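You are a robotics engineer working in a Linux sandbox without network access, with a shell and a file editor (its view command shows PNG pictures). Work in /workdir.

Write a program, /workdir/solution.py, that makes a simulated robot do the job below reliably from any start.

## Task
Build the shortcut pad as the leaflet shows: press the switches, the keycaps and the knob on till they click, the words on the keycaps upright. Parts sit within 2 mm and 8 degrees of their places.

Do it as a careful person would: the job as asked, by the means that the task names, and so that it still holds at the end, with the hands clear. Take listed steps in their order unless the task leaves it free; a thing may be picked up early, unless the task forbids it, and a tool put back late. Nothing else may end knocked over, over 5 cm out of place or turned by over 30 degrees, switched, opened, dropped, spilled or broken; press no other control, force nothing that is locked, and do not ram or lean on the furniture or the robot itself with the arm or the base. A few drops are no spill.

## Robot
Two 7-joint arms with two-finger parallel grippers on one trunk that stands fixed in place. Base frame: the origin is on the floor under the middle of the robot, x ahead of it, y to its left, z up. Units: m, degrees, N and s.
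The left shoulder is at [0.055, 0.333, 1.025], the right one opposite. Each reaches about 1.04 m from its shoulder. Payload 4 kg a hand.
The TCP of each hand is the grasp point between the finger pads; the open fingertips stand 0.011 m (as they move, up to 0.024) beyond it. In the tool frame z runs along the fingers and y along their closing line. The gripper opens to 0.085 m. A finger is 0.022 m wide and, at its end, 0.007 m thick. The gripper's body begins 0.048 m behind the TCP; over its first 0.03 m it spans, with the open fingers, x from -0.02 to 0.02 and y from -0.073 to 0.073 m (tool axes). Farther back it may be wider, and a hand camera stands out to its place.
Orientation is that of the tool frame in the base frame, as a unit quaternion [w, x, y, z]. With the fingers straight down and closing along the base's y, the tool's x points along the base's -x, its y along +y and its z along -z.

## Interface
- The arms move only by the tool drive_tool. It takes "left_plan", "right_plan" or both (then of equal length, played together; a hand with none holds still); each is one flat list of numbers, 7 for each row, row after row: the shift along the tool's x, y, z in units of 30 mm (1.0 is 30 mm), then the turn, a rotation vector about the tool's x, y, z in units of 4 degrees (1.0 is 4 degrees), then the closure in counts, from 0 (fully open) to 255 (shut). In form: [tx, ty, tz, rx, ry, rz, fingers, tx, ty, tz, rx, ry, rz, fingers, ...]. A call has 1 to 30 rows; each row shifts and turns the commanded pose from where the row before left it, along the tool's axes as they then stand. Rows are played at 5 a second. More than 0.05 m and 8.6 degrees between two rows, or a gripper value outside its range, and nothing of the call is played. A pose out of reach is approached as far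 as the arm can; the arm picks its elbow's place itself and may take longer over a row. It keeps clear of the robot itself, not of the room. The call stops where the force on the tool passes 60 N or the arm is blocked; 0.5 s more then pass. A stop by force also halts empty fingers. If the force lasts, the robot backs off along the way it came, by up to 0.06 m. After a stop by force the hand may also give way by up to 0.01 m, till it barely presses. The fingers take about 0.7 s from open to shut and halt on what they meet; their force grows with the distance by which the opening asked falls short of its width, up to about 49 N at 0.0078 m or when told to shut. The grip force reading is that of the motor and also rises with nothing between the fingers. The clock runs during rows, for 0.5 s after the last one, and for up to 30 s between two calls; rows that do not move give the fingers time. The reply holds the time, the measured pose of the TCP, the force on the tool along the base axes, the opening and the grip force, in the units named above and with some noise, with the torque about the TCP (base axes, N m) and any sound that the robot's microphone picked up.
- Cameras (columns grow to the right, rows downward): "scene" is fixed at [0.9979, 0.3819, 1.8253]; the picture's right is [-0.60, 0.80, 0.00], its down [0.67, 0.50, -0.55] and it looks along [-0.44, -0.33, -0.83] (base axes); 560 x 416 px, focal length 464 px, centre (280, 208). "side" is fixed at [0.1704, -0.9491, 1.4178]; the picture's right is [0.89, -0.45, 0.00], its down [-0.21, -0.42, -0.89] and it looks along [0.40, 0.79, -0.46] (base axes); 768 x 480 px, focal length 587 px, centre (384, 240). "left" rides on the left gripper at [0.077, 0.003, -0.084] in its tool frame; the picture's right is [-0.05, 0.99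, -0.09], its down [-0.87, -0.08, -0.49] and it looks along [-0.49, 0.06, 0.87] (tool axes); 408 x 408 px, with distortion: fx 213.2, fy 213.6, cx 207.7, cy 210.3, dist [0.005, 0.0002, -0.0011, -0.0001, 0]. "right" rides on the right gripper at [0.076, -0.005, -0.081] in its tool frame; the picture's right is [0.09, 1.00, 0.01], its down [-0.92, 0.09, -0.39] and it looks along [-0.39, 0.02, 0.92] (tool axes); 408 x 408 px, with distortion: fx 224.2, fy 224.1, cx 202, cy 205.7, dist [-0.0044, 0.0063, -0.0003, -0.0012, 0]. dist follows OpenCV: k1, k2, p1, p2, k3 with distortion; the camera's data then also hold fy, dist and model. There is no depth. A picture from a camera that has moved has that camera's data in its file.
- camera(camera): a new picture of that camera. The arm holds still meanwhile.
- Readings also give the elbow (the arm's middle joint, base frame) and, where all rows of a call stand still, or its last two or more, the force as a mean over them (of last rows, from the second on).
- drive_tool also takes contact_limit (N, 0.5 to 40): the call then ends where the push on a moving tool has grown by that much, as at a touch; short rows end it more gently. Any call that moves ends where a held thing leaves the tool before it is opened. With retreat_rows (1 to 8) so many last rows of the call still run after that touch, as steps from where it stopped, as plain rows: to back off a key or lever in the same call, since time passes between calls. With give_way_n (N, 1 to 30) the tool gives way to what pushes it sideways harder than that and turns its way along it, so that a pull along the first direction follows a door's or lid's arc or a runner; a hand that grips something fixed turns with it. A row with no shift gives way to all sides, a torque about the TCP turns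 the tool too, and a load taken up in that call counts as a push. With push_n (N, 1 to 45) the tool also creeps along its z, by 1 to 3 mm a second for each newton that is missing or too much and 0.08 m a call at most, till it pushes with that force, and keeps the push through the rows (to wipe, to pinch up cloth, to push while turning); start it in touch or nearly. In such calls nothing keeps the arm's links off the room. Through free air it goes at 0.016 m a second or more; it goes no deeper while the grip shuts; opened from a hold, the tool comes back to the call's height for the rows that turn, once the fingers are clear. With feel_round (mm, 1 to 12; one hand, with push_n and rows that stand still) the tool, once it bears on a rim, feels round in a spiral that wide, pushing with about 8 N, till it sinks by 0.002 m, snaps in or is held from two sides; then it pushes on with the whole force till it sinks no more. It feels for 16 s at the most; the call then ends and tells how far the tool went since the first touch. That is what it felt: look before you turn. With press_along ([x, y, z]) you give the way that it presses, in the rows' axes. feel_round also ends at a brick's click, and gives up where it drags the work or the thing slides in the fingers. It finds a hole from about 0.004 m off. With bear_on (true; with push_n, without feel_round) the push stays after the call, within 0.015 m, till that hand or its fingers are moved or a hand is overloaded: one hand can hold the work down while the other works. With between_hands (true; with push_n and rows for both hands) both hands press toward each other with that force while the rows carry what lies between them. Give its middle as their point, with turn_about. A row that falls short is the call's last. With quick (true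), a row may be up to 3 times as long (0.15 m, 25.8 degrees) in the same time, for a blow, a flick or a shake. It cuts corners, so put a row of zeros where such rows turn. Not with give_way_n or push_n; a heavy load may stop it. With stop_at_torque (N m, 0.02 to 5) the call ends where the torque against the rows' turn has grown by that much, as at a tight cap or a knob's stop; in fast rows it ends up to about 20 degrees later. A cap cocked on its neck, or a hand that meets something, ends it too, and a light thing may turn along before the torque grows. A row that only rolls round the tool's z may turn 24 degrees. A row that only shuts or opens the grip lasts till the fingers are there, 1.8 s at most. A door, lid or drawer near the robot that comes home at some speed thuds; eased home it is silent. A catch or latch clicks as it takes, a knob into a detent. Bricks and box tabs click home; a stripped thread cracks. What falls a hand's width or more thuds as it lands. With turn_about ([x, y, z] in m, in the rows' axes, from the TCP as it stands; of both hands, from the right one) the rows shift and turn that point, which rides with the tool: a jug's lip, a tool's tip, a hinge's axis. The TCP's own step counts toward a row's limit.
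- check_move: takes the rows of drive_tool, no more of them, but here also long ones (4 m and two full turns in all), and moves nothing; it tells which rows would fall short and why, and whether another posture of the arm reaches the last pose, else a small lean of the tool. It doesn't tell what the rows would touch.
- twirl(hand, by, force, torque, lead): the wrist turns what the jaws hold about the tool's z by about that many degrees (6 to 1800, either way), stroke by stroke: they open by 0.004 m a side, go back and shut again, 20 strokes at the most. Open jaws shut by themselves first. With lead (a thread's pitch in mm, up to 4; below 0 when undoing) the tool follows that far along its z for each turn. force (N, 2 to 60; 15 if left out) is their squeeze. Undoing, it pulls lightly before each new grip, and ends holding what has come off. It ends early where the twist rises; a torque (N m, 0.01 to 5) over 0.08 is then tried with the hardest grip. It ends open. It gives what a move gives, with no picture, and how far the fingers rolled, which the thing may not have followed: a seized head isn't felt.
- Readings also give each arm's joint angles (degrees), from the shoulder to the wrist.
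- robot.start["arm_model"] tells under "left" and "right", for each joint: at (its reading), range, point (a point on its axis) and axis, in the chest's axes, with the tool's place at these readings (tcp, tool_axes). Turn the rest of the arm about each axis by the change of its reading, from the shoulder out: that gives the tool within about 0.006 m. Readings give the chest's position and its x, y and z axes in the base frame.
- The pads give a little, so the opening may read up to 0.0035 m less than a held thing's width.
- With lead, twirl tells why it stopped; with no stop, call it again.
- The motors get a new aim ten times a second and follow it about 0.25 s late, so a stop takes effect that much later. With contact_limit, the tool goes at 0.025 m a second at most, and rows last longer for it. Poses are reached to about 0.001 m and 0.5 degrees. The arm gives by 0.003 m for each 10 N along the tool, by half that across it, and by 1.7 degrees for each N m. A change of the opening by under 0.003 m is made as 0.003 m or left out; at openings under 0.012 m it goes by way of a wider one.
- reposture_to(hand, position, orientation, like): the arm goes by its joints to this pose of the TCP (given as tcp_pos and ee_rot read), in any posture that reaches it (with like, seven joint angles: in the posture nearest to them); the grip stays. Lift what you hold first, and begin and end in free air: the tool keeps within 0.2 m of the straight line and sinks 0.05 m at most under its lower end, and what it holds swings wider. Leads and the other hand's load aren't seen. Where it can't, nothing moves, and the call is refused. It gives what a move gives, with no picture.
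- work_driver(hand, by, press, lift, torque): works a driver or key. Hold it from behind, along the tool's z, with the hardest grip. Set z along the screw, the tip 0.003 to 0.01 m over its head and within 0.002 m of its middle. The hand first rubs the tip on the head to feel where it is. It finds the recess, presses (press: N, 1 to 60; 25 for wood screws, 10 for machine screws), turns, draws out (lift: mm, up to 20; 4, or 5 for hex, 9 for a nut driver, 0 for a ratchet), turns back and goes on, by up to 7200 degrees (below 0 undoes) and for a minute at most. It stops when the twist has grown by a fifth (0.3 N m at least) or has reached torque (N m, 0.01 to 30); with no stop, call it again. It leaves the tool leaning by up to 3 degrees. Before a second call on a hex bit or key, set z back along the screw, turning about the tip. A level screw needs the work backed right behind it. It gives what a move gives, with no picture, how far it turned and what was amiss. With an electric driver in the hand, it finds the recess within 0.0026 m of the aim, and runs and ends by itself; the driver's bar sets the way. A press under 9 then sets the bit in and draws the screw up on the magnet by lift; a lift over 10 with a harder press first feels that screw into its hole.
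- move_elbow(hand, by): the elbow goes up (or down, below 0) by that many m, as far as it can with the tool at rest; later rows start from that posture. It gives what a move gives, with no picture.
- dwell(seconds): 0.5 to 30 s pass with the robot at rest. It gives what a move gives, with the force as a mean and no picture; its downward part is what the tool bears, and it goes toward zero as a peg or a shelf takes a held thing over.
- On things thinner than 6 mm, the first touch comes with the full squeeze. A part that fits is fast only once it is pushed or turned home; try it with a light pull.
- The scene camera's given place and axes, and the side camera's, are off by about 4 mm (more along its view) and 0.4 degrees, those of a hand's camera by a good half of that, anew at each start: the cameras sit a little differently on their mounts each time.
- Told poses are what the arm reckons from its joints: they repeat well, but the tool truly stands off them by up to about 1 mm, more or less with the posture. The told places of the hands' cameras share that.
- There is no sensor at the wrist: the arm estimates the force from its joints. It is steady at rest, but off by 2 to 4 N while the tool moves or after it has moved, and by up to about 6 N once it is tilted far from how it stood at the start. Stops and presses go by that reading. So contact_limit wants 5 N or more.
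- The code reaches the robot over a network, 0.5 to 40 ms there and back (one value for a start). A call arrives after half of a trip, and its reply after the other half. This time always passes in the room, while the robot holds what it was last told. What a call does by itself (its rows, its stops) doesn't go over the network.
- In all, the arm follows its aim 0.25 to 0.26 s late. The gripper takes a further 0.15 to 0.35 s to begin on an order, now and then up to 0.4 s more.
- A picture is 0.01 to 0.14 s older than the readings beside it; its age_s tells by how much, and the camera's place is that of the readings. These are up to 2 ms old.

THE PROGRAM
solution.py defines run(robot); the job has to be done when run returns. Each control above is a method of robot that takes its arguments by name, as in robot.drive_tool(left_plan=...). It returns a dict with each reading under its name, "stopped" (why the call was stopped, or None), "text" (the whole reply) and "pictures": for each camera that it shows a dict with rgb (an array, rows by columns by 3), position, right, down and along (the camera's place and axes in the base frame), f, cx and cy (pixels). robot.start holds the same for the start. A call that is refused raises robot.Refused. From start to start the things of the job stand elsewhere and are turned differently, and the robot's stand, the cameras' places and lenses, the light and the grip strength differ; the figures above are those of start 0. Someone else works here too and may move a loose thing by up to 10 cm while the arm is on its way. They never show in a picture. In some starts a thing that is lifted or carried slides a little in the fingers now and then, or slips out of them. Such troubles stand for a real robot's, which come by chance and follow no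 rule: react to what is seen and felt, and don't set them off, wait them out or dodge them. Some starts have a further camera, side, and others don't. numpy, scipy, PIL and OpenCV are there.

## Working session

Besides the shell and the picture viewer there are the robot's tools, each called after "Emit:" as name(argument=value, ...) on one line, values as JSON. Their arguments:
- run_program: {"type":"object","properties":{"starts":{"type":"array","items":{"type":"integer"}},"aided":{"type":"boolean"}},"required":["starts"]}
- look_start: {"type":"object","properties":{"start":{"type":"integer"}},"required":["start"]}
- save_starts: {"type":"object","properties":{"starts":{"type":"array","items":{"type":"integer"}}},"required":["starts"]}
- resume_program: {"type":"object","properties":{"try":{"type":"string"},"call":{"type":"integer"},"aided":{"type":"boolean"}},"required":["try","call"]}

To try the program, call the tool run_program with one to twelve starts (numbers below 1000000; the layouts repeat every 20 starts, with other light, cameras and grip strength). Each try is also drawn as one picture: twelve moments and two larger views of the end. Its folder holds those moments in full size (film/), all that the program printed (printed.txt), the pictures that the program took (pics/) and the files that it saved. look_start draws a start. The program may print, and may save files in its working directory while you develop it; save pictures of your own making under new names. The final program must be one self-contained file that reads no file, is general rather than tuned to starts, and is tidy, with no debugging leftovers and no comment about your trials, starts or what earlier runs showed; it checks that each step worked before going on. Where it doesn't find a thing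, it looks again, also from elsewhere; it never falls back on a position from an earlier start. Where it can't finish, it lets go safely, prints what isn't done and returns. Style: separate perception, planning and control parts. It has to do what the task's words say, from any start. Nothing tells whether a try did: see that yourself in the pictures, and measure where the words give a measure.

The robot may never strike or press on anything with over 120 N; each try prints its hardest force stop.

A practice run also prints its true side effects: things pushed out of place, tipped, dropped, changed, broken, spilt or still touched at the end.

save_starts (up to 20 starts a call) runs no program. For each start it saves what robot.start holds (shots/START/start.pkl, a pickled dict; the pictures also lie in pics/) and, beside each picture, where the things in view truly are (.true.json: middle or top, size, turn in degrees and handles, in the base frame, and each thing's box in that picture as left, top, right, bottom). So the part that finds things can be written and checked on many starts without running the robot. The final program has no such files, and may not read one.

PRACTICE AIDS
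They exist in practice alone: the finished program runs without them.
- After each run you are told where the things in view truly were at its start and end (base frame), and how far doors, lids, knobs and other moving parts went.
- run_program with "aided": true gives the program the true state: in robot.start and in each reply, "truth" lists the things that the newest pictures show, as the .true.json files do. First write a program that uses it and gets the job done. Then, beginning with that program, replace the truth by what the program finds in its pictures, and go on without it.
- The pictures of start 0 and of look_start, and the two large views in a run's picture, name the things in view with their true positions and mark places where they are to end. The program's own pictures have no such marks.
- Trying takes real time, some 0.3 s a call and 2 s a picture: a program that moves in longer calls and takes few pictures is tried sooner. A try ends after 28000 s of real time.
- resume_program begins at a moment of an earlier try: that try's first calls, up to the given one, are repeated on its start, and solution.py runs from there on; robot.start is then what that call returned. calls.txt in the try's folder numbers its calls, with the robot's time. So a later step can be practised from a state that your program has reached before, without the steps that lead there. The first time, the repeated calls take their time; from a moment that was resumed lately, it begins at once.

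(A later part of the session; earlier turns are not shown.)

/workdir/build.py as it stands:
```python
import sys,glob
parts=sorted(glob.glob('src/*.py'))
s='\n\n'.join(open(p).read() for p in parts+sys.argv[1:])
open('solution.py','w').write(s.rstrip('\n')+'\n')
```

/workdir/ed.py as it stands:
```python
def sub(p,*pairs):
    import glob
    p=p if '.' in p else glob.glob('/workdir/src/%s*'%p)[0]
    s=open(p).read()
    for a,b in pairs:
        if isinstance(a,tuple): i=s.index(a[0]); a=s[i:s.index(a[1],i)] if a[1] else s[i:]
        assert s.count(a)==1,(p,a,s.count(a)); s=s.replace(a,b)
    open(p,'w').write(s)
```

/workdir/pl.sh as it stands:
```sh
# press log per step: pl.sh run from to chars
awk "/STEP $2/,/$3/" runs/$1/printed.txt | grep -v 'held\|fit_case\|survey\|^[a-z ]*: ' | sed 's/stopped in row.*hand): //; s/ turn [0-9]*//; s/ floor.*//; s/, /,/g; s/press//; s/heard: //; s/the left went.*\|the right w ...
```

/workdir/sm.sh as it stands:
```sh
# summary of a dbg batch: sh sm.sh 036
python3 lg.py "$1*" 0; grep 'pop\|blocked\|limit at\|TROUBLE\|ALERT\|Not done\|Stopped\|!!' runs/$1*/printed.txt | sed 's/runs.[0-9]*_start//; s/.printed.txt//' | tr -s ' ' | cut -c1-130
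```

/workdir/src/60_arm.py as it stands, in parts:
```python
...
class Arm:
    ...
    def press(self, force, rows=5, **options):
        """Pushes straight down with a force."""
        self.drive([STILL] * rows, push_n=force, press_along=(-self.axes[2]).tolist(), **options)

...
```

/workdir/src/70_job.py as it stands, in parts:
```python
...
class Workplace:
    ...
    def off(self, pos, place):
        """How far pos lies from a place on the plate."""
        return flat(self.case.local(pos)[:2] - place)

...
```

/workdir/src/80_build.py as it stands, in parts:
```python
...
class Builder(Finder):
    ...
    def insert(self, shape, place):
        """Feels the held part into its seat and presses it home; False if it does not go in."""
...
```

```bash
cd /workdir && sh sm.sh 039; for s in 39208 23 12111; do sh pl.sh 039_start$s blue END 330; echo; done
```

```text
== 9_start12111 R8 R Rf R-8 R R-8f L16 L16 L23L23 L16L16 R8 R16 R8 END pics 72 real 950
== 9_start15114 R R Rf Rf R-8 Rf L L-8 L L L L L END pics 65 real 837
== /039_start23 Rf R Rf Rf R R L8 R16 R16 L8L8 L8L8 R-16 R8 END pics 72 real 877
== 9_start39208 Rf Rf Rf Rf R R-16 L L L L L L L8 END pics 65 real 872
39208: ALERT misfit #55 [0.3 4.4]
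39208: ALERT misfit #58 [0.3 4.2]

 blue #30 t241; 7 [99.6,-17.1,-0.5]; L 0 seat; 7 [-0.1,0.2,8.9]; 20 [-0.2,0.4,8.6] f3 a0.6; 7 [-0.2,0.2,8.9]; 7 [-0.3,1.0,19.7]; 20 [-0.4,1.3,19.3] f5 a0.3; 32 [-0.9,0.9,18.2] f4 a0.7 snap; 7 [-0.8,0.7,18.5];
 green #47 t347; L 0 seat; 7 [0.4,0.2,9.0]; 20 [0.5,0.2,8.9] f3 a0.6; 7 [0.3,0.3,9.0]; 7 [-0.1,0.4,19.7]; 20 [-0.1,0.4,19.5] f4 a0.6; 32 [-0.3,0.4,18.9] f6 a0.7; 45 [-0.5,0.3,17.9] f6 a0.6 snap; 7 [-2.2,-1.3,18.6];
 yellow #50 t398; L 0 seat; 7 [0.2,0.1,9.2]; 20 [0.4,0.2,9.0] f5 a0.5; 7 [-0.1,-0.5,9.4]; 7 [0.3,0.6,19.6]; 20 [0.5,0.7,19.2] f4 a0.4; 32 [0.2,0.8,18.2] f4 a0.7 snap; 7 [0.2,0.5,18.5];
 white #53 t446; L 0 seat; 7 [0.7,0.2,9.3]; 20 [0.7,0.1,9.1] f3 a0.6; 7 [0.4,-0.2,9.3]; 7 [1.0,0.4,19.6]; 20 [1.0,0.6,19.3] f4 a0.5; 32 [0.3,0.5,18.0] f2 a0.7 snap; 7 [0.2,0.2,18.4]; ALERT misfit #55 [0.3 4.4];
 red #56 t495; L 0 seat; 7 [0.3,0.1,9.1]; 20 [0.4,0.3,9.0] f5 a0.2; 7 [0.4,0.2,9.1]; 7 [0.9,0.5,19.6]; 20 [1.4,0.7,19.3] f2 a0.5; 32 [1.1,0.6,18.2] f3 a0.3 snap; 7 [1.2,0.5,18.5]; ALERT misfit #58 [0.3 4.2];
 purple #59 t539; L 0 seat; 7 [0.3,-0.2,9.2]; 20 [0.3,0.1,9.1] f2 a0.6; 7 [-0.1,-0.1,9.2]; 7 [0.5,0.1,19.6]; 20 [0.7,0.3,19.3] f4 a0.4; 32 [0.8,0.3,18.9] f3 a0.8; 45 [0.2,0.1,18.0] f4 a0.6 snap; 7 [-1.4,-1.3,18.5];
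 knob #62 t592; L 8 seat; 7 [-0.4,0.2,3.7]; 20 [-0.3,0.2,3.5] f5 a0.7; 7 [-0.4,0.2,3.6]; 7 [-0.3,-0.6,20.2]; 20 [-0.5,-0.5,20.0] f4 a0.3; 32 [-0.6,-0.6,19.7] f5 a0.5; 45 [-0.7,-0.7,18.7] f2 a0.6 snap; 7 [-2.4,-1.8,18.7];All the parts are ed on.;END pics 65 real 872 ;


 blue #30 t232; 7 [98.4,-8.0,4.4]; L 8 seat; 7 [-0.2,-0.2,9.2]; 20 [0.7,1.0,9.0] f4 a1.0; 7 [0.5,1.0,9.1]; 7 [-0.6,-0.8,19.8]; 20 [-1.0,-0.4,19.5] f4 a0.6; 32 [-0.7,-1.3,18.2] f4 a0.6 snap; 7 [-0.3,-2.0,18.5];
 green #48 t352; R 16 seat; 7 [0.2,0.6,8.9]; 20 [0.0,0.6,8.8] f2 a0.3; 7 [-0.1,0.4,8.9]; 7 [0.1,0.1,19.7]; 20 [0.1,0.4,19.5] f2 a0.6; 32 [0.3,0.1,18.1] f3 a0.5 snap; 7 [0.5,-0.4,18.4];
 yellow #51 t397; R 16 seat; 7 [0.6,0.6,8.7]; 20 [0.6,0.6,8.6] f4 a0.4; 7 [0.5,0.5,8.7]; 7 [-0.6,0.5,19.7]; 20 [-0.8,0.8,19.4] f3 a0.5; 32 [-1.1,0.7,19.1] f4 a0.7; 45 [-0.7,0.5,18.0] f4 a0.8 snap; 7 [0.4,-2.5,18.6];
 white #54 t447; L 8 seat; L 8 seat; 7 [-0.1,0.3,8.9]; 20 [0.6,1.1,8.7] f1 a0.8; 7 [0.4,0.8,8.7]; 7 [-0.5,0.2,19.8]; 20 [-0.6,0.6,19.5] f3 a0.4; 32 [-1.0,0.5,19.2] f4 a0.8; 45 [-0.5,0.2,18.1] f1 a0.6 snap; 7 [1.0,-2.7,18.5];
 red #60 t524; L 8 seat; L 8 seat; 7 [0.1,-0.2,8.8]; 20 [0.7,0.7,8.8] f6 a0.8; 7 [0.7,0.6,8.9]; 7 [0.5,0.4,19.9]; 20 [0.4,0.4,19.6] f3 a0.2; 32 [0.2,0.0,18.3] f5 a0.6 snap; 7 [0.7,-0.7,18.6];
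 purple #66 t600; R -16 seat; 7 [-0.1,0.2,8.4]; 20 [-0.1,0.2,8.3] f4 a0.3; 7 [-0.0,0.3,8.4]; 7 [-0.0,0.0,19.9]; 20 [-0.0,0.0,19.6] f3 a0.5; 32 [0.2,-0.1,18.3] f2 a0.6 snap; 7 [0.5,-0.6,18.6];
 knob #69 t651; R 8 seat; 7 [-0.2,-0.2,3.4]; 20 [-0.5,1.1,2.3] f3 a0.7; 7 [-0.3,0.5,2.4]; 7 [-0.5,0.9,20.3]; 20 [-0.5,1.0,20.1] f3 a0.4; 32 [-0.6,0.7,19.1] f3 a0.4 snap; 7 [-0.3,0.2,19.3];All the parts are ed on.;END pics 72 real 877 ;


 blue #30 t246; 7 [100.4,-7.7,5.0]; L 16 seat; 7 [-0.1,0.8,9.8]; 20 [0.1,1.5,9.7] f3 a0.6; 32 [0.1,0.9,8.6] f4 a0.8 snap; 7 [0.2,1.0,8.6];
 green #47 t341; L 16 seat; 7 [0.2,0.3,9.8]; 20 [0.3,0.3,9.7] f5 a1.0; 7 [0.3,0.0,9.8]; 7 [-1.3,-0.2,19.7]; 20 [-1.7,0.1,19.4] f4 a0.7; 32 [-2.0,-0.2,19.1] f4 a0.7; 45 [-1.6,-0.3,18.1] f4 a0.5 snap; 7 [0.2,-2.1,18.7];
 yellow #51 t412; L 23 seat; L 23 seat; 7 [-0.2,-0.0,10.0]; 20 [-0.1,-0.0,9.9] f5 a0.9; 7 [-0.2,-0.3,10.0]; 7 [-0.4,0.0,19.6]; 20 [-0.5,0.4,19.3] f4 a0.6; 32 [-0.4,0.3,19.2] f4 a0.8; 45 [-0.6,-0.1,18.0] f4 a0.7 snap; 7 [2.0,-2.5,18.7];
 white #57 t495; L 16 seat; L 16 seat; 7 [-0.7,0.1,9.6]; 20 [-0.6,0.2,9.5] f5 a0.7; 7 [-0.6,0.0,9.6]; 7 [-0.6,-0.4,19.6]; 20 [-0.6,-0.2,19.3] f5 a0.6; 32 [-0.0,-0.4,18.2] f5 a0.6 snap; 7 [0.3,-0.9,18.5];
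 red #63 t581; R 8 seat; 7 [-0.6,0.2,9.6]; 20 [-0.7,0.5,9.5] f4 a0.7; 7 [-0.3,0.2,9.6]; 7 [0.2,0.3,19.7]; 20 [-0.3,0.7,19.3] f4 a0.7; 32 [-0.4,0.6,19.1] f5 a0.6; 45 [-0.2,0.1,18.1] f4 a0.8 snap; 7 [2.3,-2.1,18.3];
 purple #66 t628; R 16 seat; 7 [-0.2,-0.2,9.6]; 20 [-0.3,-0.2,9.5] f3 a0.9; 7 [-0.3,-0.3,9.6]; 7 [-0.6,0.5,19.6]; 20 [-0.9,0.4,19.3] f6 a0.3; 32 [-1.0,0.6,19.0] f7 a0.6; 45 [-1.0,0.2,18.1] f5 a0.5 snap; 7 [0.9,-1.7,18.6];
 knob #69 t676; R 8 seat; 7 [-0.7,-0.2,4.6]; 20 [-1.3,0.0,3.7] f6 a0.7; 7 [-1.1,0.0,3.9]; 7 [-0.7,0.6,20.2]; 20 [-0.9,0.6,19.9] f4 a0.5; 32 [-1.1,0.3,18.9] f6 a0.5 snap; 7 [-0.4,-0.3,19.3];All the parts are ed on.;END pics 72 real 950 ;
```

```bash
cd /workdir && cat > /tmp/p.py <<'E'
import sys; sys.path.insert(0,'/workdir')
from ed import sub
sub('60',('''        """Pushes ever harder, yielding sideways, till done() holds; then eases off."""
        for force in forces:
            if not done():
                self.press(force, give_way_n=3)
        self.press(TOUCH)
''','''        """Pushes ever harder till done() holds and then eases off, giving way sideways all the while."""
        for force in forces:
            if not done():
                self.press(force, give_way_n=SIDE_FORCE)
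        self.press(TOUCH, give_way_n=SIDE_FORCE)
'''),
('''# The force of a light touch, and those of ever harder pushes, in N.
TOUCH = 7
PRESSES = (20, 32, 45)
''','''# Forces in N: of a light touch, of ever harder pushes, and the most that a push is to bear sideways.
TOUCH = 7
PRESSES = (20, 32, 45)
SIDE_FORCE = 3
'''))
E
python3 /tmp/p.py && python3 build.py dbg.py
```

```text
(no output)
```

Emit:
run_program(starts=[43212,44213,45214,46215,47216,48217,49218,50219,51303,52305,53311,54306])

```text
start 43212: the program ran to its end; ended at 647 s after 429 calls; force stops 0; side effects: none; picture: runs/040_start43212/film.png
truly, at the start (base frame, m): shortcut pad case middle [0.57, -0.242, 0.884], turned -130.0 degrees; key switch middle [0.557, -0.409, 0.881], turned 57.0 degrees; key switch middle [0.526, -0.433, 0.881], turned 7.0 degrees; key switch middle [0.499, -0.495, 0.881], turned 11.0 degrees; key switch middle [0.526, -0.377, 0.881], turned 152.0 degrees; key switch middle [0.485, -0.395, 0.881], turned -122.0 degrees; key switch middle [0.442, -0.483, 0.881], turned 1.0 degrees; blue keycap middle [0.597, -0.005, 0.877], turned 134.0 degrees; green keycap middle [0.659, 0.037, 0.877], turned -32.0 degrees; yellow keycap middle [0.65, 0.076, 0.877], turned 127.0 degrees; white keycap middle [0.612, 0.038, 0.877], turned -35.0 degrees; red keycap middle [0.603, 0.115, 0.877], turned -56.0 degrees; purple keycap middle [0.636, -0.014, 0.877], turned -67.0 degrees; volume knob middle [0.608, -0.063, 0.88], turned 102.0 degrees; keycap tray middle [0.625, 0.021, 0.882], turned -96.0 degrees; switch tray middle [0.505, -0.436, 0.884], turned -117.0 degrees
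truly, at the end (base frame, m): shortcut pad case middle [0.544, -0.202, 0.884], turned -130.0 degrees; key switch middle [0.549, -0.224, 0.891], turned 140.0 degrees; key switch middle [0.597, -0.168, 0.891], turned 50.0 degrees; key switch middle [0.544, -0.172, 0.891], turned -40.0 degrees; key switch middle [0.573, -0.196, 0.891], turned 140.0 degrees; key switch middle [0.568, -0.144, 0.891], turned -40.0 degrees; key switch middle [0.52, -0.2, 0.891], turned -40.0 degrees; blue keycap middle [0.597, -0.168, 0.901], turned -130.0 degrees; green keycap middle [0.573, -0.196, 0.901], turned -130.0 degrees; yellow keycap middle [0.549, -0.224, 0.901], turned -130.0 degrees; white keycap middle [0.568, -0.144, 0.901], turned -130.0 degrees; red keycap middle [0.544, -0.172, 0.901], turned -130.0 degrees; purple keycap middle [0.52, -0.2, 0.901], turned -131.0 degrees; volume knob middle [0.505, -0.248, 0.899], turned 122.0 degrees; switch tray middle [0.506, -0.436, 0.884], turned -116.0 degrees; rechargeable battery middle [0.617, -0.491, 0.893], turned -72.0 degrees

start 44213: the program ran to its end; ended at 617 s after 445 calls; force stops 0; side effects: none; picture: runs/040_start44213/film.png
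truly, at the start (base frame, m): shortcut pad case middle [0.627, -0.028, 0.876], turned -74.0 degrees; key switch middle [0.676, -0.192, 0.872], turned -94.0 degrees; key switch middle [0.673, -0.238, 0.872], turned -94.0 degrees; key switch middle [0.67, -0.284, 0.872], turned -94.0 degrees; key switch middle [0.632, -0.189, 0.872], turned -94.0 degrees; key switch middle [0.628, -0.235, 0.872], turned -94.0 degrees; key switch middle [0.625, -0.281, 0.872], turned -94.0 degrees; blue keycap middle [0.559, 0.236, 0.869], turned -88.0 degrees; green keycap middle [0.609, 0.288, 0.869], turned -88.0 degrees; yellow keycap middle [0.56, 0.186, 0.869], turned -88.0 degrees; white keycap middle [0.613, 0.188, 0.869], turned -88.0 degrees; red keycap middle [0.611, 0.238, 0.869], turned -88.0 degrees; purple keycap middle [0.557, 0.286, 0.869], turned -88.0 degrees; volume knob middle [0.59, 0.132, 0.872], turned -88.0 degrees; keycap tray middle [0.588, 0.207, 0.875], turned -88.0 degrees; switch tray middle [0.652, -0.237, 0.875], turned -94.0 degrees
truly, at the end (base frame, m): shortcut pad case middle [0.627, -0.028, 0.876], turned -74.0 degrees; key switch middle [0.593, 0.024, 0.883], turned -74.0 degrees; key switch middle [0.649, -0.037, 0.883], turned -74.0 degrees; key switch middle [0.603, -0.011, 0.883], turned -74.0 degrees; key switch middle [0.629, 0.034, 0.883], turned -74.0 degrees; key switch middle [0.639, -0.001, 0.883], turned -74.0 degrees; key switch middle [0.613, -0.047, 0.883], turned -74.0 degrees; blue keycap middle [0.629, 0.034, 0.893], turned -74.0 degrees; green keycap middle [0.639, -0.001, 0.893], turned -74.0 degrees; yellow keycap middle [0.649, -0.037, 0.893], turned -74.0 degrees; white keycap middle [0.593, 0.024, 0.893], turned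 -74.0 degrees; red keycap middle [0.603, -0.011, 0.893], turned -75.0 degrees; purple keycap middle [0.613, -0.047, 0.893], turned -74.0 degrees; volume knob middle [0.644, -0.086, 0.89], turned -131.0 degrees

start 45214: the program ran to its end; ended at 652 s after 449 calls; force stops 0; side effects: none; picture: runs/040_start45214/film.png
truly, at the start (base frame, m): shortcut pad case middle [0.512, -0.106, 0.881], turned -109.0 degrees; key switch middle [0.524, -0.284, 0.878], turned -80.0 degrees; key switch middle [0.524, -0.32, 0.878], turned -174.0 degrees; key switch middle [0.511, -0.361, 0.878], turned -24.0 degrees; key switch middle [0.471, -0.294, 0.878], turned -166.0 degrees; key switch middle [0.474, -0.349, 0.878], turned 152.0 degrees; key switch middle [0.455, -0.397, 0.878], turned -115.0 degrees; blue keycap middle [0.527, 0.19, 0.875], turned 155.0 degrees; green keycap middle [0.593, 0.222, 0.875], turned -90.0 degrees; yellow keycap middle [0.512, 0.124, 0.875], turned 36.0 degrees; white keycap middle [0.561, 0.157, 0.875], turned -127.0 degrees; red keycap middle [0.547, 0.231, 0.875], turned -133.0 degrees; purple keycap middle [0.551, 0.093, 0.875], turned -103.0 degrees; volume knob middle [0.499, 0.074, 0.878], turned -50.0 degrees; keycap tray middle [0.534, 0.138, 0.881], turned -113.0 degrees; switch tray middle [0.497, -0.332, 0.88], turned -81.0 degrees
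truly, at the end (base frame, m): shortcut pad case middle [0.512, -0.109, 0.881], turned -110.0 degrees; key switch middle [0.525, -0.129, 0.888], turned -109.0 degrees; key switch middle [0.538, -0.094, 0.888], turned -20.0 degrees; key switch middle [0.55, -0.059, 0.888], turned 70.0 degrees; key switch middle [0.49, -0.116, 0.888], turned -110.0 degrees; key switch middle [0.515, -0.047, 0.888], turned -110.0 degrees; key switch middle [0.503, -0.081, 0.888], turned -109.0 degrees; blue keycap middle [0.55, -0.059, 0.898], turned -110.0 degrees; green keycap middle [0.538, -0.094, 0.898], turned -109.0 degrees; yellow keycap middle [0.525, -0.129, 0.898], turned -109.0 degrees; white keycap middle [0.515, -0.047, 0.898], turned -109.0 degrees; red keycap middle [0.503, -0.081, 0.898], turned -109.0 degrees; purple keycap middle [0.49, -0.116, 0.898], turned -109.0 degrees; volume knob middle [0.492, -0.166, 0.896], turned -37.0 degrees; shortcut pad leaflet middle [0.46, -0.67, 0.989], turned -101.0 degrees; switch tray middle [0.497, -0.332, 0.88], turned -81.0 degrees

start 46215: the program ran to its end; ended at 646 s after 453 calls; force stops 0; side effects: none; picture: runs/040_start46215/film.png
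truly, at the start (base frame, m): shortcut pad case middle [0.613, -0.202, 0.88], turned -118.0 degrees; key switch middle [0.565, -0.384, 0.877], turned 168.0 degrees; key switch middle [0.591, -0.421, 0.877], turned -69.0 degrees; key switch middle [0.543, -0.469, 0.877], turned -42.0 degrees; key switch middle [0.511, -0.363, 0.877], turned -40.0 degrees; key switch middle [0.529, -0.392, 0.877], turned -54.0 degrees; key switch middle [0.494, -0.451, 0.877], turned 115.0 degrees; blue keycap middle [0.662, 0.094, 0.874], turned 11.0 degrees; green keycap middle [0.624, 0.084, 0.874], turned 13.0 degrees; yellow keycap middle [0.672, 0.044, 0.874], turned -84.0 degrees; white keycap middle [0.607, 0.011, 0.874], turned -160.0 degrees; red keycap middle [0.644, 0.128, 0.874], turned -149.0 degrees; purple keycap middle [0.642, 0.022, 0.874], turned 30.0 degrees; volume knob middle [0.6, -0.041, 0.877], turned 149.0 degrees; keycap tray middle [0.635, 0.037, 0.879], turned -114.0 degrees; sleeved wire on its holder middle [0.82, -0.171, 0.874], turned -108.0 degrees
truly, at the end (base frame, m): shortcut pad case middle [0.566, -0.183, 0.88], turned -115.0 degrees; key switch middle [0.544, -0.188, 0.887], turned 154.0 degrees; key switch middle [0.593, -0.17, 0.887], turned -116.0 degrees; key switch middle [0.576, -0.121, 0.887], turned -26.0 degrees; key switch middle [0.577, -0.204, 0.887], turned -26.0 degrees; key switch middle [0.609, -0.137, 0.887], turned -25.0 degrees; key switch middle [0.56, -0.154, 0.887], turned 65.0 degrees; blue keycap middle [0.609, -0.137, 0.898], turned -115.0 degrees; green keycap middle [0.593, -0.17, 0.898], turned -115.0 degrees; yellow keycap middle [0.577, -0.204, 0.898], turned -116.0 degrees; white keycap middle [0.576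, -0.121, 0.898], turned -115.0 degrees; red keycap middle [0.56, -0.154, 0.898], turned -116.0 degrees; purple keycap middle [0.544, -0.188, 0.898], turned -116.0 degrees; volume knob middle [0.541, -0.237, 0.895], turned 64.0 degrees; switch tray middle [0.552, -0.414, 0.88], turned -106.0 degrees; shortcut pad leaflet middle [0.472, -0.74, 1.003], turned -103.0 degrees

start 47216: the program ran to its end; ended at 716 s after 508 calls; force stops 0; side effects: none; picture: runs/040_start47216/film.png
truly, at the start (base frame, m): shortcut pad case middle [0.644, 0.067, 0.872], turned -85.0 degrees; key switch middle [0.663, -0.1, 0.869], turned -85.0 degrees; key switch middle [0.667, -0.149, 0.869], turned -85.0 degrees; key switch middle [0.671, -0.198, 0.869], turned -85.0 degrees; key switch middle [0.612, -0.104, 0.869], turned -85.0 degrees; key switch middle [0.617, -0.153, 0.869], turned -85.0 degrees; key switch middle [0.621, -0.202, 0.869], turned -85.0 degrees; blue keycap middle [0.573, 0.32, 0.866], turned -77.0 degrees; green keycap middle [0.611, 0.378, 0.866], turned -77.0 degrees; yellow keycap middle [0.583, 0.275, 0.866], turned -77.0 degrees; white keycap middle [0.632, 0.286, 0.866], turned -77.0 degrees; red keycap middle [0.622, 0.332, 0.866], turned -77.0 degrees; purple keycap middle [0.562, 0.366, 0.866], turned -77.0 degrees; volume knob middle [0.621, 0.23, 0.869], turned -77.0 degrees; switch tray middle [0.644, -0.151, 0.871], turned -85.0 degrees; keycap tray middle [0.605, 0.299, 0.872], turned -77.0 degrees
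truly, at the end (base frame, m): shortcut pad case middle [0.644, 0.067, 0.872], turned -85.0 degrees; key switch middle [0.66, 0.091, 0.879], turned -85.0 degrees; key switch middle [0.663, 0.054, 0.879], turned -85.0 degrees; key switch middle [0.626, 0.051, 0.879], turned -85.0 degrees; key switch middle [0.657, 0.128, 0.879], turned -85.0 degrees; key switch middle [0.62, 0.125, 0.879], turned -85.0 degrees; key switch middle [0.623, 0.088, 0.879], turned 5.0 degrees; blue keycap middle [0.657, 0.128, 0.889], turned -85.0 degrees; green keycap middle [0.66, 0.091, 0.889], turned -85.0 degrees; yellow keycap middle [0.663, 0.054, 0.889], turned -85.0 degrees; white keycap middle [0.62, 0.125, 0.889], turned -85.0 degrees; red keycap middle [0.623, 0.088, 0.889], turned -85.0 degrees; purple keycap middle [0.626, 0.051, 0.889], turned -85.0 degrees; volume knob middle [0.649, 0.007, 0.887], turned -72.0 degrees; shortcut pad leaflet middle [0.66, -0.488, 0.995], turned -84.0 degrees

start 48217: the program ran to its end; ended at 639 s after 462 calls; force stops 0; side effects: none; picture: runs/040_start48217/film.png
truly, at the start (base frame, m): shortcut pad case middle [0.582, 0.089, 0.868], turned -80.0 degrees; key switch middle [0.647, -0.067, 0.865], turned -84.0 degrees; key switch middle [0.653, -0.116, 0.865], turned -84.0 degrees; key switch middle [0.658, -0.164, 0.865], turned -84.0 degrees; key switch middle [0.601, -0.072, 0.865], turned -84.0 degrees; key switch middle [0.606, -0.121, 0.865], turned -84.0 degrees; key switch middle [0.612, -0.17, 0.865], turned -84.0 degrees; blue keycap middle [0.531, 0.349, 0.861], turned -80.0 degrees; green keycap middle [0.575, 0.406, 0.861], turned -80.0 degrees; yellow keycap middle [0.54, 0.302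, 0.861], turned -80.0 degrees; white keycap middle [0.591, 0.311, 0.861], turned -80.0 degrees; red keycap middle [0.583, 0.359, 0.861], turned -80.0 degrees; purple keycap middle [0.523, 0.397, 0.861], turned -80.0 degrees; volume knob middle [0.577, 0.254, 0.864], turned -80.0 degrees; shortcut pad leaflet middle [0.697, -0.477, 0.985], turned -77.0 degrees; keycap tray middle [0.564, 0.326, 0.866], turned -80.0 degrees
truly, at the end (base frame, m): shortcut pad case middle [0.582, 0.089, 0.868], turned -80.0 degrees; key switch middle [0.597, 0.115, 0.875], turned -80.0 degrees; key switch middle [0.554, 0.145, 0.875], turned -80.0 degrees; key switch middle [0.56, 0.109, 0.875], turned -81.0 degrees; key switch middle [0.59, 0.151, 0.875], turned -80.0 degrees; key switch middle [0.603, 0.079, 0.875], turned -80.0 degrees; key switch middle [0.566, 0.072, 0.875], turned -80.0 degrees; blue keycap middle [0.59, 0.151, 0.885], turned -81.0 degrees; green keycap middle [0.597, 0.115, 0.885], turned -80.0 degrees; yellow keycap middle [0.603, 0.079, 0.885], turned -79.0 degrees; white keycap middle [0.554, 0.145, 0.885], turned -80.0 degrees; red keycap middle [0.56, 0.109, 0.885], turned -79.0 degrees; purple keycap middle [0.566, 0.072, 0.885], turned -79.0 degrees; volume knob middle [0.593, 0.03, 0.883], turned -70.0 degrees; keycap tray middle [0.564, 0.326, 0.866], turned -80.0 degrees

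start 49218: the program ran to its end; ended at 694 s after 457 calls; force stops 0; side effects: none; picture: runs/040_start49218/film.png
truly, at the start (base frame, m): shortcut pad case middle [0.544, -0.004, 0.867], turned -76.0 degrees; key switch middle [0.613, -0.161, 0.864], turned -133.0 degrees; key switch middle [0.624, -0.195, 0.864], turned -11.0 degrees; key switch middle [0.634, -0.25, 0.864], turned -87.0 degrees; key switch middle [0.561, -0.168, 0.864], turned 82.0 degrees; key switch middle [0.545, -0.201, 0.864], turned 25.0 degrees; key switch middle [0.576, -0.258, 0.864], turned -157.0 degrees; blue keycap middle [0.471, 0.267, 0.861], turned -123.0 degrees; green keycap middle [0.537, 0.343, 0.861], turned 124.0 degrees; yellow keycap middle [0.489, 0.312, 0.861], turned -57.0 degrees; white keycap middle [0.541, 0.285, 0.861], turned -171.0 degrees; red keycap middle [0.537, 0.245, 0.861], turned 111.0 degrees; purple keycap middle [0.475, 0.22, 0.861], turned -54.0 degrees; volume knob middle [0.509, 0.171, 0.864], turned -45.0 degrees; switch tray middle [0.589, -0.21, 0.866], turned -91.0 degrees; keycap tray middle [0.512, 0.254, 0.866], turned -85.0 degrees
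truly, at the end (base frame, m): shortcut pad case middle [0.552, 0.001, 0.867], turned -74.0 degrees; key switch middle [0.574, -0.007, 0.874], turned -74.0 degrees; key switch middle [0.528, 0.018, 0.874], turned 16.0 degrees; key switch middle [0.554, 0.064, 0.874], turned -74.0 degrees; key switch middle [0.564, 0.028, 0.874], turned 16.0 degrees; key switch middle [0.518, 0.054, 0.874], turned 16.0 degrees; key switch middle [0.538, -0.018, 0.874], turned -164.0 degrees; blue keycap middle [0.554, 0.064, 0.885], turned -74.0 degrees; green keycap middle [0.564, 0.028, 0.885], turned -74.0 degrees; yellow keycap middle [0.574, -0.007, 0.885], turned -77.0 degrees; white keycap middle [0.518, 0.054, 0.885], turned -74.0 degrees; red keycap middle [0.528, 0.018, 0.885], turned -74.0 degrees; purple keycap middle [0.538, -0.018, 0.885], turned -75.0 degrees; volume knob middle [0.569, -0.057, 0.882], turned -97.0 degrees; shortcut pad leaflet middle [0.64, -0.551, 0.987], turned -79.0 degrees; keycap tray middle [0.512, 0.254, 0.866], turned -85.0 degrees

start 50219: the program ran to its end; ended at 674 s after 453 calls; force stops 0; side effects: none; picture: runs/040_start50219/film.png
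truly, at the start (base frame, m): shortcut pad case middle [0.591, -0.053, 0.87], turned -108.0 degrees; key switch middle [0.615, -0.2, 0.867], turned -44.0 degrees; key switch middle [0.575, -0.292, 0.867], turned -141.0 degrees; key switch middle [0.586, -0.343, 0.867], turned -62.0 degrees; key switch middle [0.548, -0.207, 0.867], turned -27.0 degrees; key switch middle [0.545, -0.253, 0.867], turned -62.0 degrees; key switch middle [0.519, -0.321, 0.867], turned -121.0 degrees; blue keycap middle [0.63, 0.172, 0.863], turned -155.0 degrees; green keycap middle [0.641, 0.287, 0.863], turned 140.0 degrees; yellow keycap middle [0.565, 0.181, 0.863], turned 161.0 degrees; white keycap middle [0.54, 0.288, 0.863], turned 176.0 degrees; red keycap middle [0.633, 0.248, 0.863], turned -136.0 degrees; purple keycap middle [0.579, 0.225, 0.863], turned 174.0 degrees; volume knob middle [0.617, 0.114, 0.866], turned 52.0 degrees; switch tray middle [0.572, -0.27, 0.87], turned -103.0 degrees; rechargeable battery middle [0.664, -0.347, 0.878], turned -145.0 degrees
truly, at the end (base frame, m): shortcut pad case middle [0.588, -0.051, 0.87], turned -106.0 degrees; key switch middle [0.587, 0.012, 0.877], turned -16.0 degrees; key switch middle [0.622, 0.002, 0.877], turned -106.0 degrees; key switch middle [0.566, -0.059, 0.877], turned -106.0 degrees; key switch middle [0.602, -0.069, 0.877], turned -17.0 degrees; key switch middle [0.612, -0.034, 0.877], turned -16.0 degrees; key switch middle [0.577, -0.023, 0.877], turned -106.0 degrees; blue keycap middle [0.622, 0.002, 0.887], turned -108.0 degrees; green keycap middle [0.612, -0.034, 0.887], turned -106.0 degrees; yellow keycap middle [0.602, -0.069, 0.887], turned -106.0 degrees; white keycap middle [0.587,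 0.012, 0.887], turned -106.0 degrees; red keycap middle [0.577, -0.023, 0.887], turned -106.0 degrees; purple keycap middle [0.566, -0.059, 0.887], turned -106.0 degrees; volume knob middle [0.571, -0.108, 0.884], turned 89.0 degrees; shortcut pad leaflet middle [0.527, -0.603, 0.985], turned -96.0 degrees; switch tray middle [0.572, -0.27, 0.87], turned -103.0 degrees

start 51303: the program ran to its end; ended at 732 s after 489 calls; force stops 0; side effects: none; picture: runs/040_start51303/film.png
truly, at the start (base frame, m): shortcut pad case middle [0.63, -0.137, 0.875], turned -92.0 degrees; key switch middle [0.648, -0.351, 0.872], turned -150.0 degrees; key switch middle [0.639, -0.387, 0.872], turned 34.0 degrees; key switch middle [0.589, -0.43, 0.872], turned -5.0 degrees; key switch middle [0.613, -0.321, 0.872], turned 80.0 degrees; key switch middle [0.589, -0.366, 0.872], turned 48.0 degrees; key switch middle [0.543, -0.398, 0.872], turned -145.0 degrees; blue keycap middle [0.726, 0.174, 0.869], turned -29.0 degrees; green keycap middle [0.661, 0.126, 0.869], turned 46.0 degrees; yellow keycap middle [0.674, 0.081, 0.869], turned 32.0 degrees; white keycap middle [0.714, 0.122, 0.869], turned -67.0 degrees; red keycap middle [0.671, 0.183, 0.869], turned 5.0 degrees; purple keycap middle [0.724, 0.089, 0.869], turned 107.0 degrees; volume knob middle [0.671, 0.015, 0.872], turned -144.0 degrees; switch tray middle [0.612, -0.369, 0.875], turned -123.0 degrees
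truly, at the end (base frame, m): shortcut pad case middle [0.627, -0.136, 0.875], turned -92.0 degrees; key switch middle [0.61, -0.075, 0.882], turned -92.0 degrees; key switch middle [0.609, -0.112, 0.882], turned -1.0 degrees; key switch middle [0.608, -0.149, 0.882], turned -92.0 degrees; key switch middle [0.645, -0.15, 0.882], turned 88.0 degrees; key switch middle [0.646, -0.113, 0.882], turned 88.0 degrees; key switch middle [0.647, -0.077, 0.882], turned -92.0 degrees; blue keycap middle [0.647, -0.077, 0.892], turned -91.0 degrees; green keycap middle [0.646, -0.113, 0.892], turned -91.0 degrees; yellow keycap middle [0.645, -0.15, 0.892], turned -92.0 degrees; white keycap middle [0.61, -0.075, 0.892], turned -91.0 degrees; red keycap middle [0.609, -0.112, 0.892], turned -91.0 degrees; purple keycap middle [0.608, -0.149, 0.892], turned -92.0 degrees; volume knob middle [0.625, -0.196, 0.89], turned -175.0 degrees; switch tray middle [0.612, -0.369, 0.875], turned -123.0 degrees; shortcut pad leaflet middle [0.552, -0.712, 0.983], turned -98.0 degrees

start 52305: the program ran to its end; ended at 683 s after 463 calls; force stops 0; side effects: none; picture: runs/040_start52305/film.png
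truly, at the start (base frame, m): shortcut pad case middle [0.68, 0.149, 0.873], turned -81.0 degrees; key switch middle [0.714, -0.014, 0.87], turned -130.0 degrees; key switch middle [0.686, -0.065, 0.87], turned 179.0 degrees; key switch middle [0.693, -0.115, 0.87], turned 57.0 degrees; key switch middle [0.658, -0.041, 0.87], turned 84.0 degrees; key switch middle [0.656, -0.098, 0.87], turned 109.0 degrees; key switch middle [0.657, -0.146, 0.87], turned -75.0 degrees; blue keycap middle [0.576, 0.461, 0.866], turned 131.0 degrees; green keycap middle [0.598, 0.428, 0.866], turned -100.0 degrees; yellow keycap middle [0.656, 0.382, 0.866], turned -31.0 degrees; white keycap middle [0.679, 0.416, 0.866], turned 94.0 degrees; red keycap middle [0.608, 0.333, 0.866], turned -17.0 degrees; purple keycap middle [0.665, 0.467, 0.866], turned -60.0 degrees; volume knob middle [0.631, 0.294, 0.869], turned -102.0 degrees; shortcut pad leaflet middle [0.719, -0.407, 0.996], turned -86.0 degrees; keycap tray middle [0.641, 0.386, 0.871], turned -80.0 degrees
truly, at the end (base frame, m): shortcut pad case middle [0.68, 0.148, 0.873], turned -81.0 degrees; key switch middle [0.701, 0.137, 0.88], turned -82.0 degrees; key switch middle [0.695, 0.174, 0.88], turned -171.0 degrees; key switch middle [0.653, 0.205, 0.88], turned 99.0 degrees; key switch middle [0.689, 0.211, 0.88], turned 99.0 degrees; key switch middle [0.659, 0.168, 0.88], turned -172.0 degrees; key switch middle [0.664, 0.132, 0.88], turned 8.0 degrees; blue keycap middle [0.689, 0.211, 0.89], turned -81.0 degrees; green keycap middle [0.695, 0.174, 0.89], turned -81.0 degrees; yellow keycap middle [0.701, 0.137, 0.89], turned -81.0 degrees; white keycap middle [0.653, 0.205, 0.89], turned -80.0 degrees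; red keycap middle [0.659, 0.168, 0.89], turned -81.0 degrees; purple keycap middle [0.664, 0.132, 0.89], turned -79.0 degrees; volume knob middle [0.69, 0.089, 0.888], turned -64.0 degrees
truly, parts that move: hot air gun trigger slides from 0 (shut) to 9 (open) mm: -0 at the start, -0 to -0 on the way, -0 at the end

start 53311: the program ran to its end; ended at 773 s after 530 calls; force stops 0; side effects: none; picture: runs/040_start53311/film.png
truly, at the start (base frame, m): shortcut pad case middle [0.667, -0.127, 0.881], turned -112.0 degrees; key switch middle [0.619, -0.3, 0.878], turned 119.0 degrees; key switch middle [0.629, -0.337, 0.878], turned -145.0 degrees; key switch middle [0.606, -0.375, 0.878], turned -115.0 degrees; key switch middle [0.581, -0.291, 0.878], turned 74.0 degrees; key switch middle [0.571, -0.34, 0.878], turned -4.0 degrees; key switch middle [0.57, -0.371, 0.878], turned -103.0 degrees; blue keycap middle [0.632, 0.158, 0.874], turned 116.0 degrees; green keycap middle [0.629, 0.237, 0.874], turned 144.0 degrees; yellow keycap middle [0.579, 0.246, 0.874], turned -167.0 degrees; white keycap middle [0.664, 0.119, 0.874], turned 149.0 degrees; red keycap middle [0.598, 0.097, 0.874], turned -41.0 degrees; purple keycap middle [0.58, 0.17, 0.874], turned -97.0 degrees; volume knob middle [0.641, 0.082, 0.877], turned 72.0 degrees; keycap tray middle [0.626, 0.139, 0.879], turned -78.0 degrees; switch tray middle [0.6, -0.333, 0.881], turned -107.0 degrees
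truly, at the end (base frame, m): shortcut pad case middle [0.733, -0.156, 0.881], turned -112.0 degrees; key switch middle [0.773, -0.107, 0.888], turned 157.0 degrees; key switch middle [0.745, -0.176, 0.888], turned 158.0 degrees; key switch middle [0.738, -0.093, 0.888], turned -22.0 degrees; key switch middle [0.724, -0.128, 0.888], turned 67.0 degrees; key switch middle [0.759, -0.142, 0.888], turned 68.0 degrees; key switch middle [0.71, -0.162, 0.888], turned 68.0 degrees; blue keycap middle [0.773, -0.107, 0.898], turned -112.0 degrees; green keycap middle [0.759, -0.142, 0.898], turned -112.0 degrees; yellow keycap middle [0.745, -0.176, 0.898], turned -112.0 degrees; white keycap middle [0.738, -0.093, 0.898], turned -112.0 degrees; red keycap middle [0.724, -0.128, 0.898], turned -112.0 degrees; purple keycap middle [0.71, -0.162, 0.898], turned -113.0 degrees; volume knob middle [0.71, -0.211, 0.896], turned 20.0 degrees; shortcut pad leaflet middle [0.554, -0.646, 0.992], turned -94.0 degrees; switch tray middle [0.6, -0.333, 0.881], turned -107.0 degrees

start 54306: the program ran to its end; ended at 700 s after 496 calls; force stops 0; side effects: none; picture: runs/040_start54306/film.png
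truly, at the start (base frame, m): shortcut pad case middle [0.6, -0.121, 0.873], turned -96.0 degrees; key switch middle [0.635, -0.28, 0.87], turned 169.0 degrees; key switch middle [0.608, -0.322, 0.87], turned -100.0 degrees; key switch middle [0.581, -0.4, 0.87], turned -28.0 degrees; key switch middle [0.567, -0.261, 0.87], turned -144.0 degrees; key switch middle [0.557, -0.304, 0.87], turned -171.0 degrees; key switch middle [0.529, -0.35, 0.87], turned 166.0 degrees; blue keycap middle [0.592, 0.107, 0.867], turned 46.0 degrees; green keycap middle [0.673, 0.12, 0.867], turned -52.0 degrees; yellow keycap middle [0.605, 0.179, 0.867], turned 85.0 degrees; white keycap middle [0.654, 0.073, 0.867], turned -161.0 degrees; red keycap middle [0.673, 0.186, 0.867], turned -116.0 degrees; purple keycap middle [0.624, 0.137, 0.867], turned -105.0 degrees; volume knob middle [0.609, 0.04, 0.87], turned 69.0 degrees; keycap tray middle [0.636, 0.106, 0.873], turned -97.0 degrees; switch tray middle [0.574, -0.337, 0.871], turned -119.0 degrees
truly, at the end (base frame, m): shortcut pad case middle [0.6, -0.121, 0.873], turned -96.0 degrees; key switch middle [0.584, -0.096, 0.88], turned 84.0 degrees; key switch middle [0.617, -0.137, 0.88], turned -96.0 degrees; key switch middle [0.588, -0.059, 0.88], turned -96.0 degrees; key switch middle [0.625, -0.063, 0.88], turned -96.0 degrees; key switch middle [0.621, -0.1, 0.88], turned 174.0 degrees; key switch middle [0.58, -0.133, 0.88], turned 174.0 degrees; blue keycap middle [0.625, -0.063, 0.89], turned -96.0 degrees; green keycap middle [0.621, -0.1, 0.89], turned -98.0 degrees; yellow keycap middle [0.617, -0.137, 0.89], turned -96.0 degrees; white keycap middle [0.588, -0.059, 0.89], turned -96.0 degrees; red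 keycap middle [0.584, -0.096, 0.89], turned -96.0 degrees; purple keycap middle [0.58, -0.133, 0.89], turned -96.0 degrees; volume knob middle [0.594, -0.18, 0.888], turned 32.0 degrees; shortcut pad leaflet middle [0.482, -0.664, 0.99], turned -102.0 degrees; switch tray middle [0.574, -0.337, 0.871], turned -119.0 degrees
```

```bash
cd /workdir && sh sm.sh 040
```

```text
== 0_start43212 R R Rf Rf R-23 R-23f RR R8 R8 R R8 R R END pics 69 real 921
== 0_start44213 R8 Rf Rf R R R L L L8 L L L8 L8f END pics 66 real 831
== 0_start45214 R Rf R Rf R-8 Rf L L-8 L L L L L END pics 65 real 918
== 0_start46215 R R Rf R-16 R-16 R L8 R-8 R8 R R16 R R END pics 68 real 889
== 0_start47216 L8L8 L16f R8R8f R8 R-8 R-8R8 L L L L L L L END pics 111 real 907
== 0_start48217 R8f R8f R8f R8 R Rf L L L L L L Lf END pics 66 real 850
== 0_start49218 Rf Rf Rf Rf Rf R L8 Lf L L L L Lf END pics 68 real 1008
== 0_start50219 R Rf R R R-8f R-16 L L L-8 L L L L8 END pics 66 real 901
== 0_start51303 Rf R Rf R Rf Rf L8 R16 R16 L8L8 L8L8 R-16 R8f END pics 79 real 1006
== 0_start52305 L8L8f L16f L16 L16f L16f R-29R-29 L-23 L L L L L L8 END pics 72 real 910
== 0_start53311 R16f R16f R8f R-16f R8f R-8f R16>R16>R23 R23>R16 R29>R8 L23L23 R8R8 R16 R8 END pics 96 real 1066
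== 0_start54306 Rf R R R-8 R R L-16L-8 R16 R-16 R8 L8L8 L8 R END pics 81 real 902
47216: TROUBLE #37 t321 the fingers got no good grip
50219: ALERT misfit #26 None
51303: ALERT misfit #59 None
52305: ALERT misfit #31 None
52305: ALERT misfit #35 None
54306: TROUBLE #44 t315 the fingers met something on their way down
```

```bash
cd /workdir && rm -rf src_bak_040 && cp -r src src_bak_040; sh pl.sh 040_start47216 switch blue 900 | sed -n 7p; echo; sh pl.sh 040_start51303 white 'STEP red' 700; echo; sh pl.sh 040_start54306 blue 'STEP green' 700;  echo; sh pl.sh 040_start49218 green 'STEP yellow' 500
```

```text
 switch #37 t306; R -8 seat; grip 0.0 of 17.5 high 0.0/1.6; TROUBLE #37 t321 the fingers got no good grip; EXAM #43 0.89 [177,22,-7] 66 0.82 [170,22,-10] 3; EXAM #48 0.67 [170,21,-9] 0 0.66 [171,21,-11] 180; EXAM #53 0.80 [170,21,-8] 0; EXAM #58; EXAM #63 0.85 [175,25,-8] 62; EXAM #68 0.91 [170,22,-9] 0 0.90 [169,22,-10] 0; nothing at [ 0.671 -0.197 0.871] #69; R 8 seat; 7 [-0.0,-0.1,-2.7]; 20 [0.0,0.2,-4.8] f4 a0.3 snap; 7 [0.0,0.2,-4.8];


 white #54 t437; L 8 seat; L 8 seat; 7 [0.2,0.5,9.3]; 20 [0.4,0.4,9.2] f2 a0.8; 7 [0.2,0.1,9.2]; 7 [-0.6,-0.7,20.9]; 20 [-1.1,-0.0,19.5] f6 a0.6; 32 [-1.3,-0.2,19.2] f5 a0.7; 45 [-0.9,-0.6,17.9] f4 a0.3 snap; 7 [0.4,-2.3,18.4]; ALERT misfit #59 None;
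 red #61 t522;


 blue #30 t245; 7 [100.7,-6.9,3.1]; L -16 seat; >> t315 contact; TROUBLE #44 t315 the fingers met something on their way down; EXAM #50 0.99 [-198,-17,-10] 0 0.99 [-199,-17,-10] 0; EXAM #55 0.99 [-199,-17,-9] 0 0.99 [-198,-17,-10] 0; L -8 seat; 7 [0.2,0.5,9.3]; 20 [0.2,0.7,9.2] f2 a0.7; 7 [0.0,0.2,9.3]; 7 [-0.0,0.8,19.8]; 20 [-0.1,0.9,19.5] f3 a0.3; 32 [-0.1,1.0,19.2] f4 a0.7; 45 [0.2,0.8,18.1] f4 a0.4 snap; 7 [0.7,0.3,18.5];
 green #60 t398;


 green #47 t351; L 0 seat; 7 [-0.3,0.1,10.9]; 10 F3 [-2.5,3.9,9.3] ; 20 [-2.2,4.0,9.1] f2 a0.8; 7 [-2.5,3.9,9.3]; 7 [-0.2,0.5,19.7]; 20 [0.4,0.4,19.1] f3 a0.4; 32 [0.3,0.2,18.0] f3 a0.6 snap; 7 [-0.2,-0.2,18.3];
 yellow #50 t418;
```

```bash
cd /workdir && python3 build.py && cat > /tmp/u.py <<'E'
import ast,re,collections
s=open('/workdir/solution.py').read(); t=ast.parse(s)
c=collections.Counter(re.findall(r'[A-Za-z_]\w*',s))
names=set()
for n in ast.walk(t):
    if isinstance(n,(ast.FunctionDef,ast.ClassDef)): names.add(n.name)
    if isinstance(n,ast.Name) and isinstance(n.ctx,ast.Store): names.add(n.id)
    if isinstance(n,ast.alias): names.add(n.asname or n.name)
print('once:',[n for n in names if c[n]<2])
for f in ast.walk(t):
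    if isinstance(f,ast.FunctionDef):
        st={n.id for n in ast.walk(f) if isinstance(n,ast.Name) and isinstance(n.ctx,ast.Store)}|{a.arg for a in f.args.args}
        ld={n.id for n in ast.walk(f) if isinstance(n,ast.Name) and isinstance(n.ctx,ast.Load)}
        u=st-ld-{'_','self'}
        if u: print(f.name,u)
E
python3 /tmp/u.py; awk 'length>120' solution.py | wc -l; grep -n 'print(' solution.py | cut -c1-150; grep -n -i 'trial\|start [0-9]\|earlier\|debug\|truth' solution.py; md5sum solution.py; cp solution.py final_a.py.txt
```

```text
once: []
0
1808:            print(f"Not done: the {kind.name} sits turned by {misfit[1]:.0f} degrees.")
1832:                print(f"{kind.name}: {trouble}")
1855:        print("All the parts are pressed on.")
1857:        print(f"Stopped: {trouble}. Not fitted: {', '.join(kind.name for kind, _ in STEPS[builder.steps_done:])}.")
1861:        print(f"The hand could not be withdrawn: {trouble}.")
736:    """The best pose of a part near a place, with its score, by ever finer random trials from some tilts."""
f79e0e16f0be577039bd46a6e031b8ff  solution.py
```

```bash
cd /workdir && sed -i 's/by ever finer random trials from some tilts/by an ever finer random search from some tilts/' src/45_stray.py && python3 build.py && awk 'length>120' solution.py | wc -l && tail -16 solution.py && cp solution.py final_a.py.txt && md5sum solution.py
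```

```text
0


def run(robot):
    """Builds the pad; whatever stops it, the hand sets its part down and withdraws."""
    builder = Builder(robot)
    try:
        builder.discover_case()
        for kind, place in STEPS:
            builder.fit(kind, place)
        print("All the parts are pressed on.")
    except Exception as trouble:
        print(f"Stopped: {trouble}. Not fitted: {', '.join(kind.name for kind, _ in STEPS[builder.steps_done:])}.")
    try:
        builder.withdraw()
    except (Trouble, robot.Refused) as trouble:
        print(f"The hand could not be withdrawn: {trouble}.")
46cddf9725e1aef09ff94b88e280b844  solution.py
```

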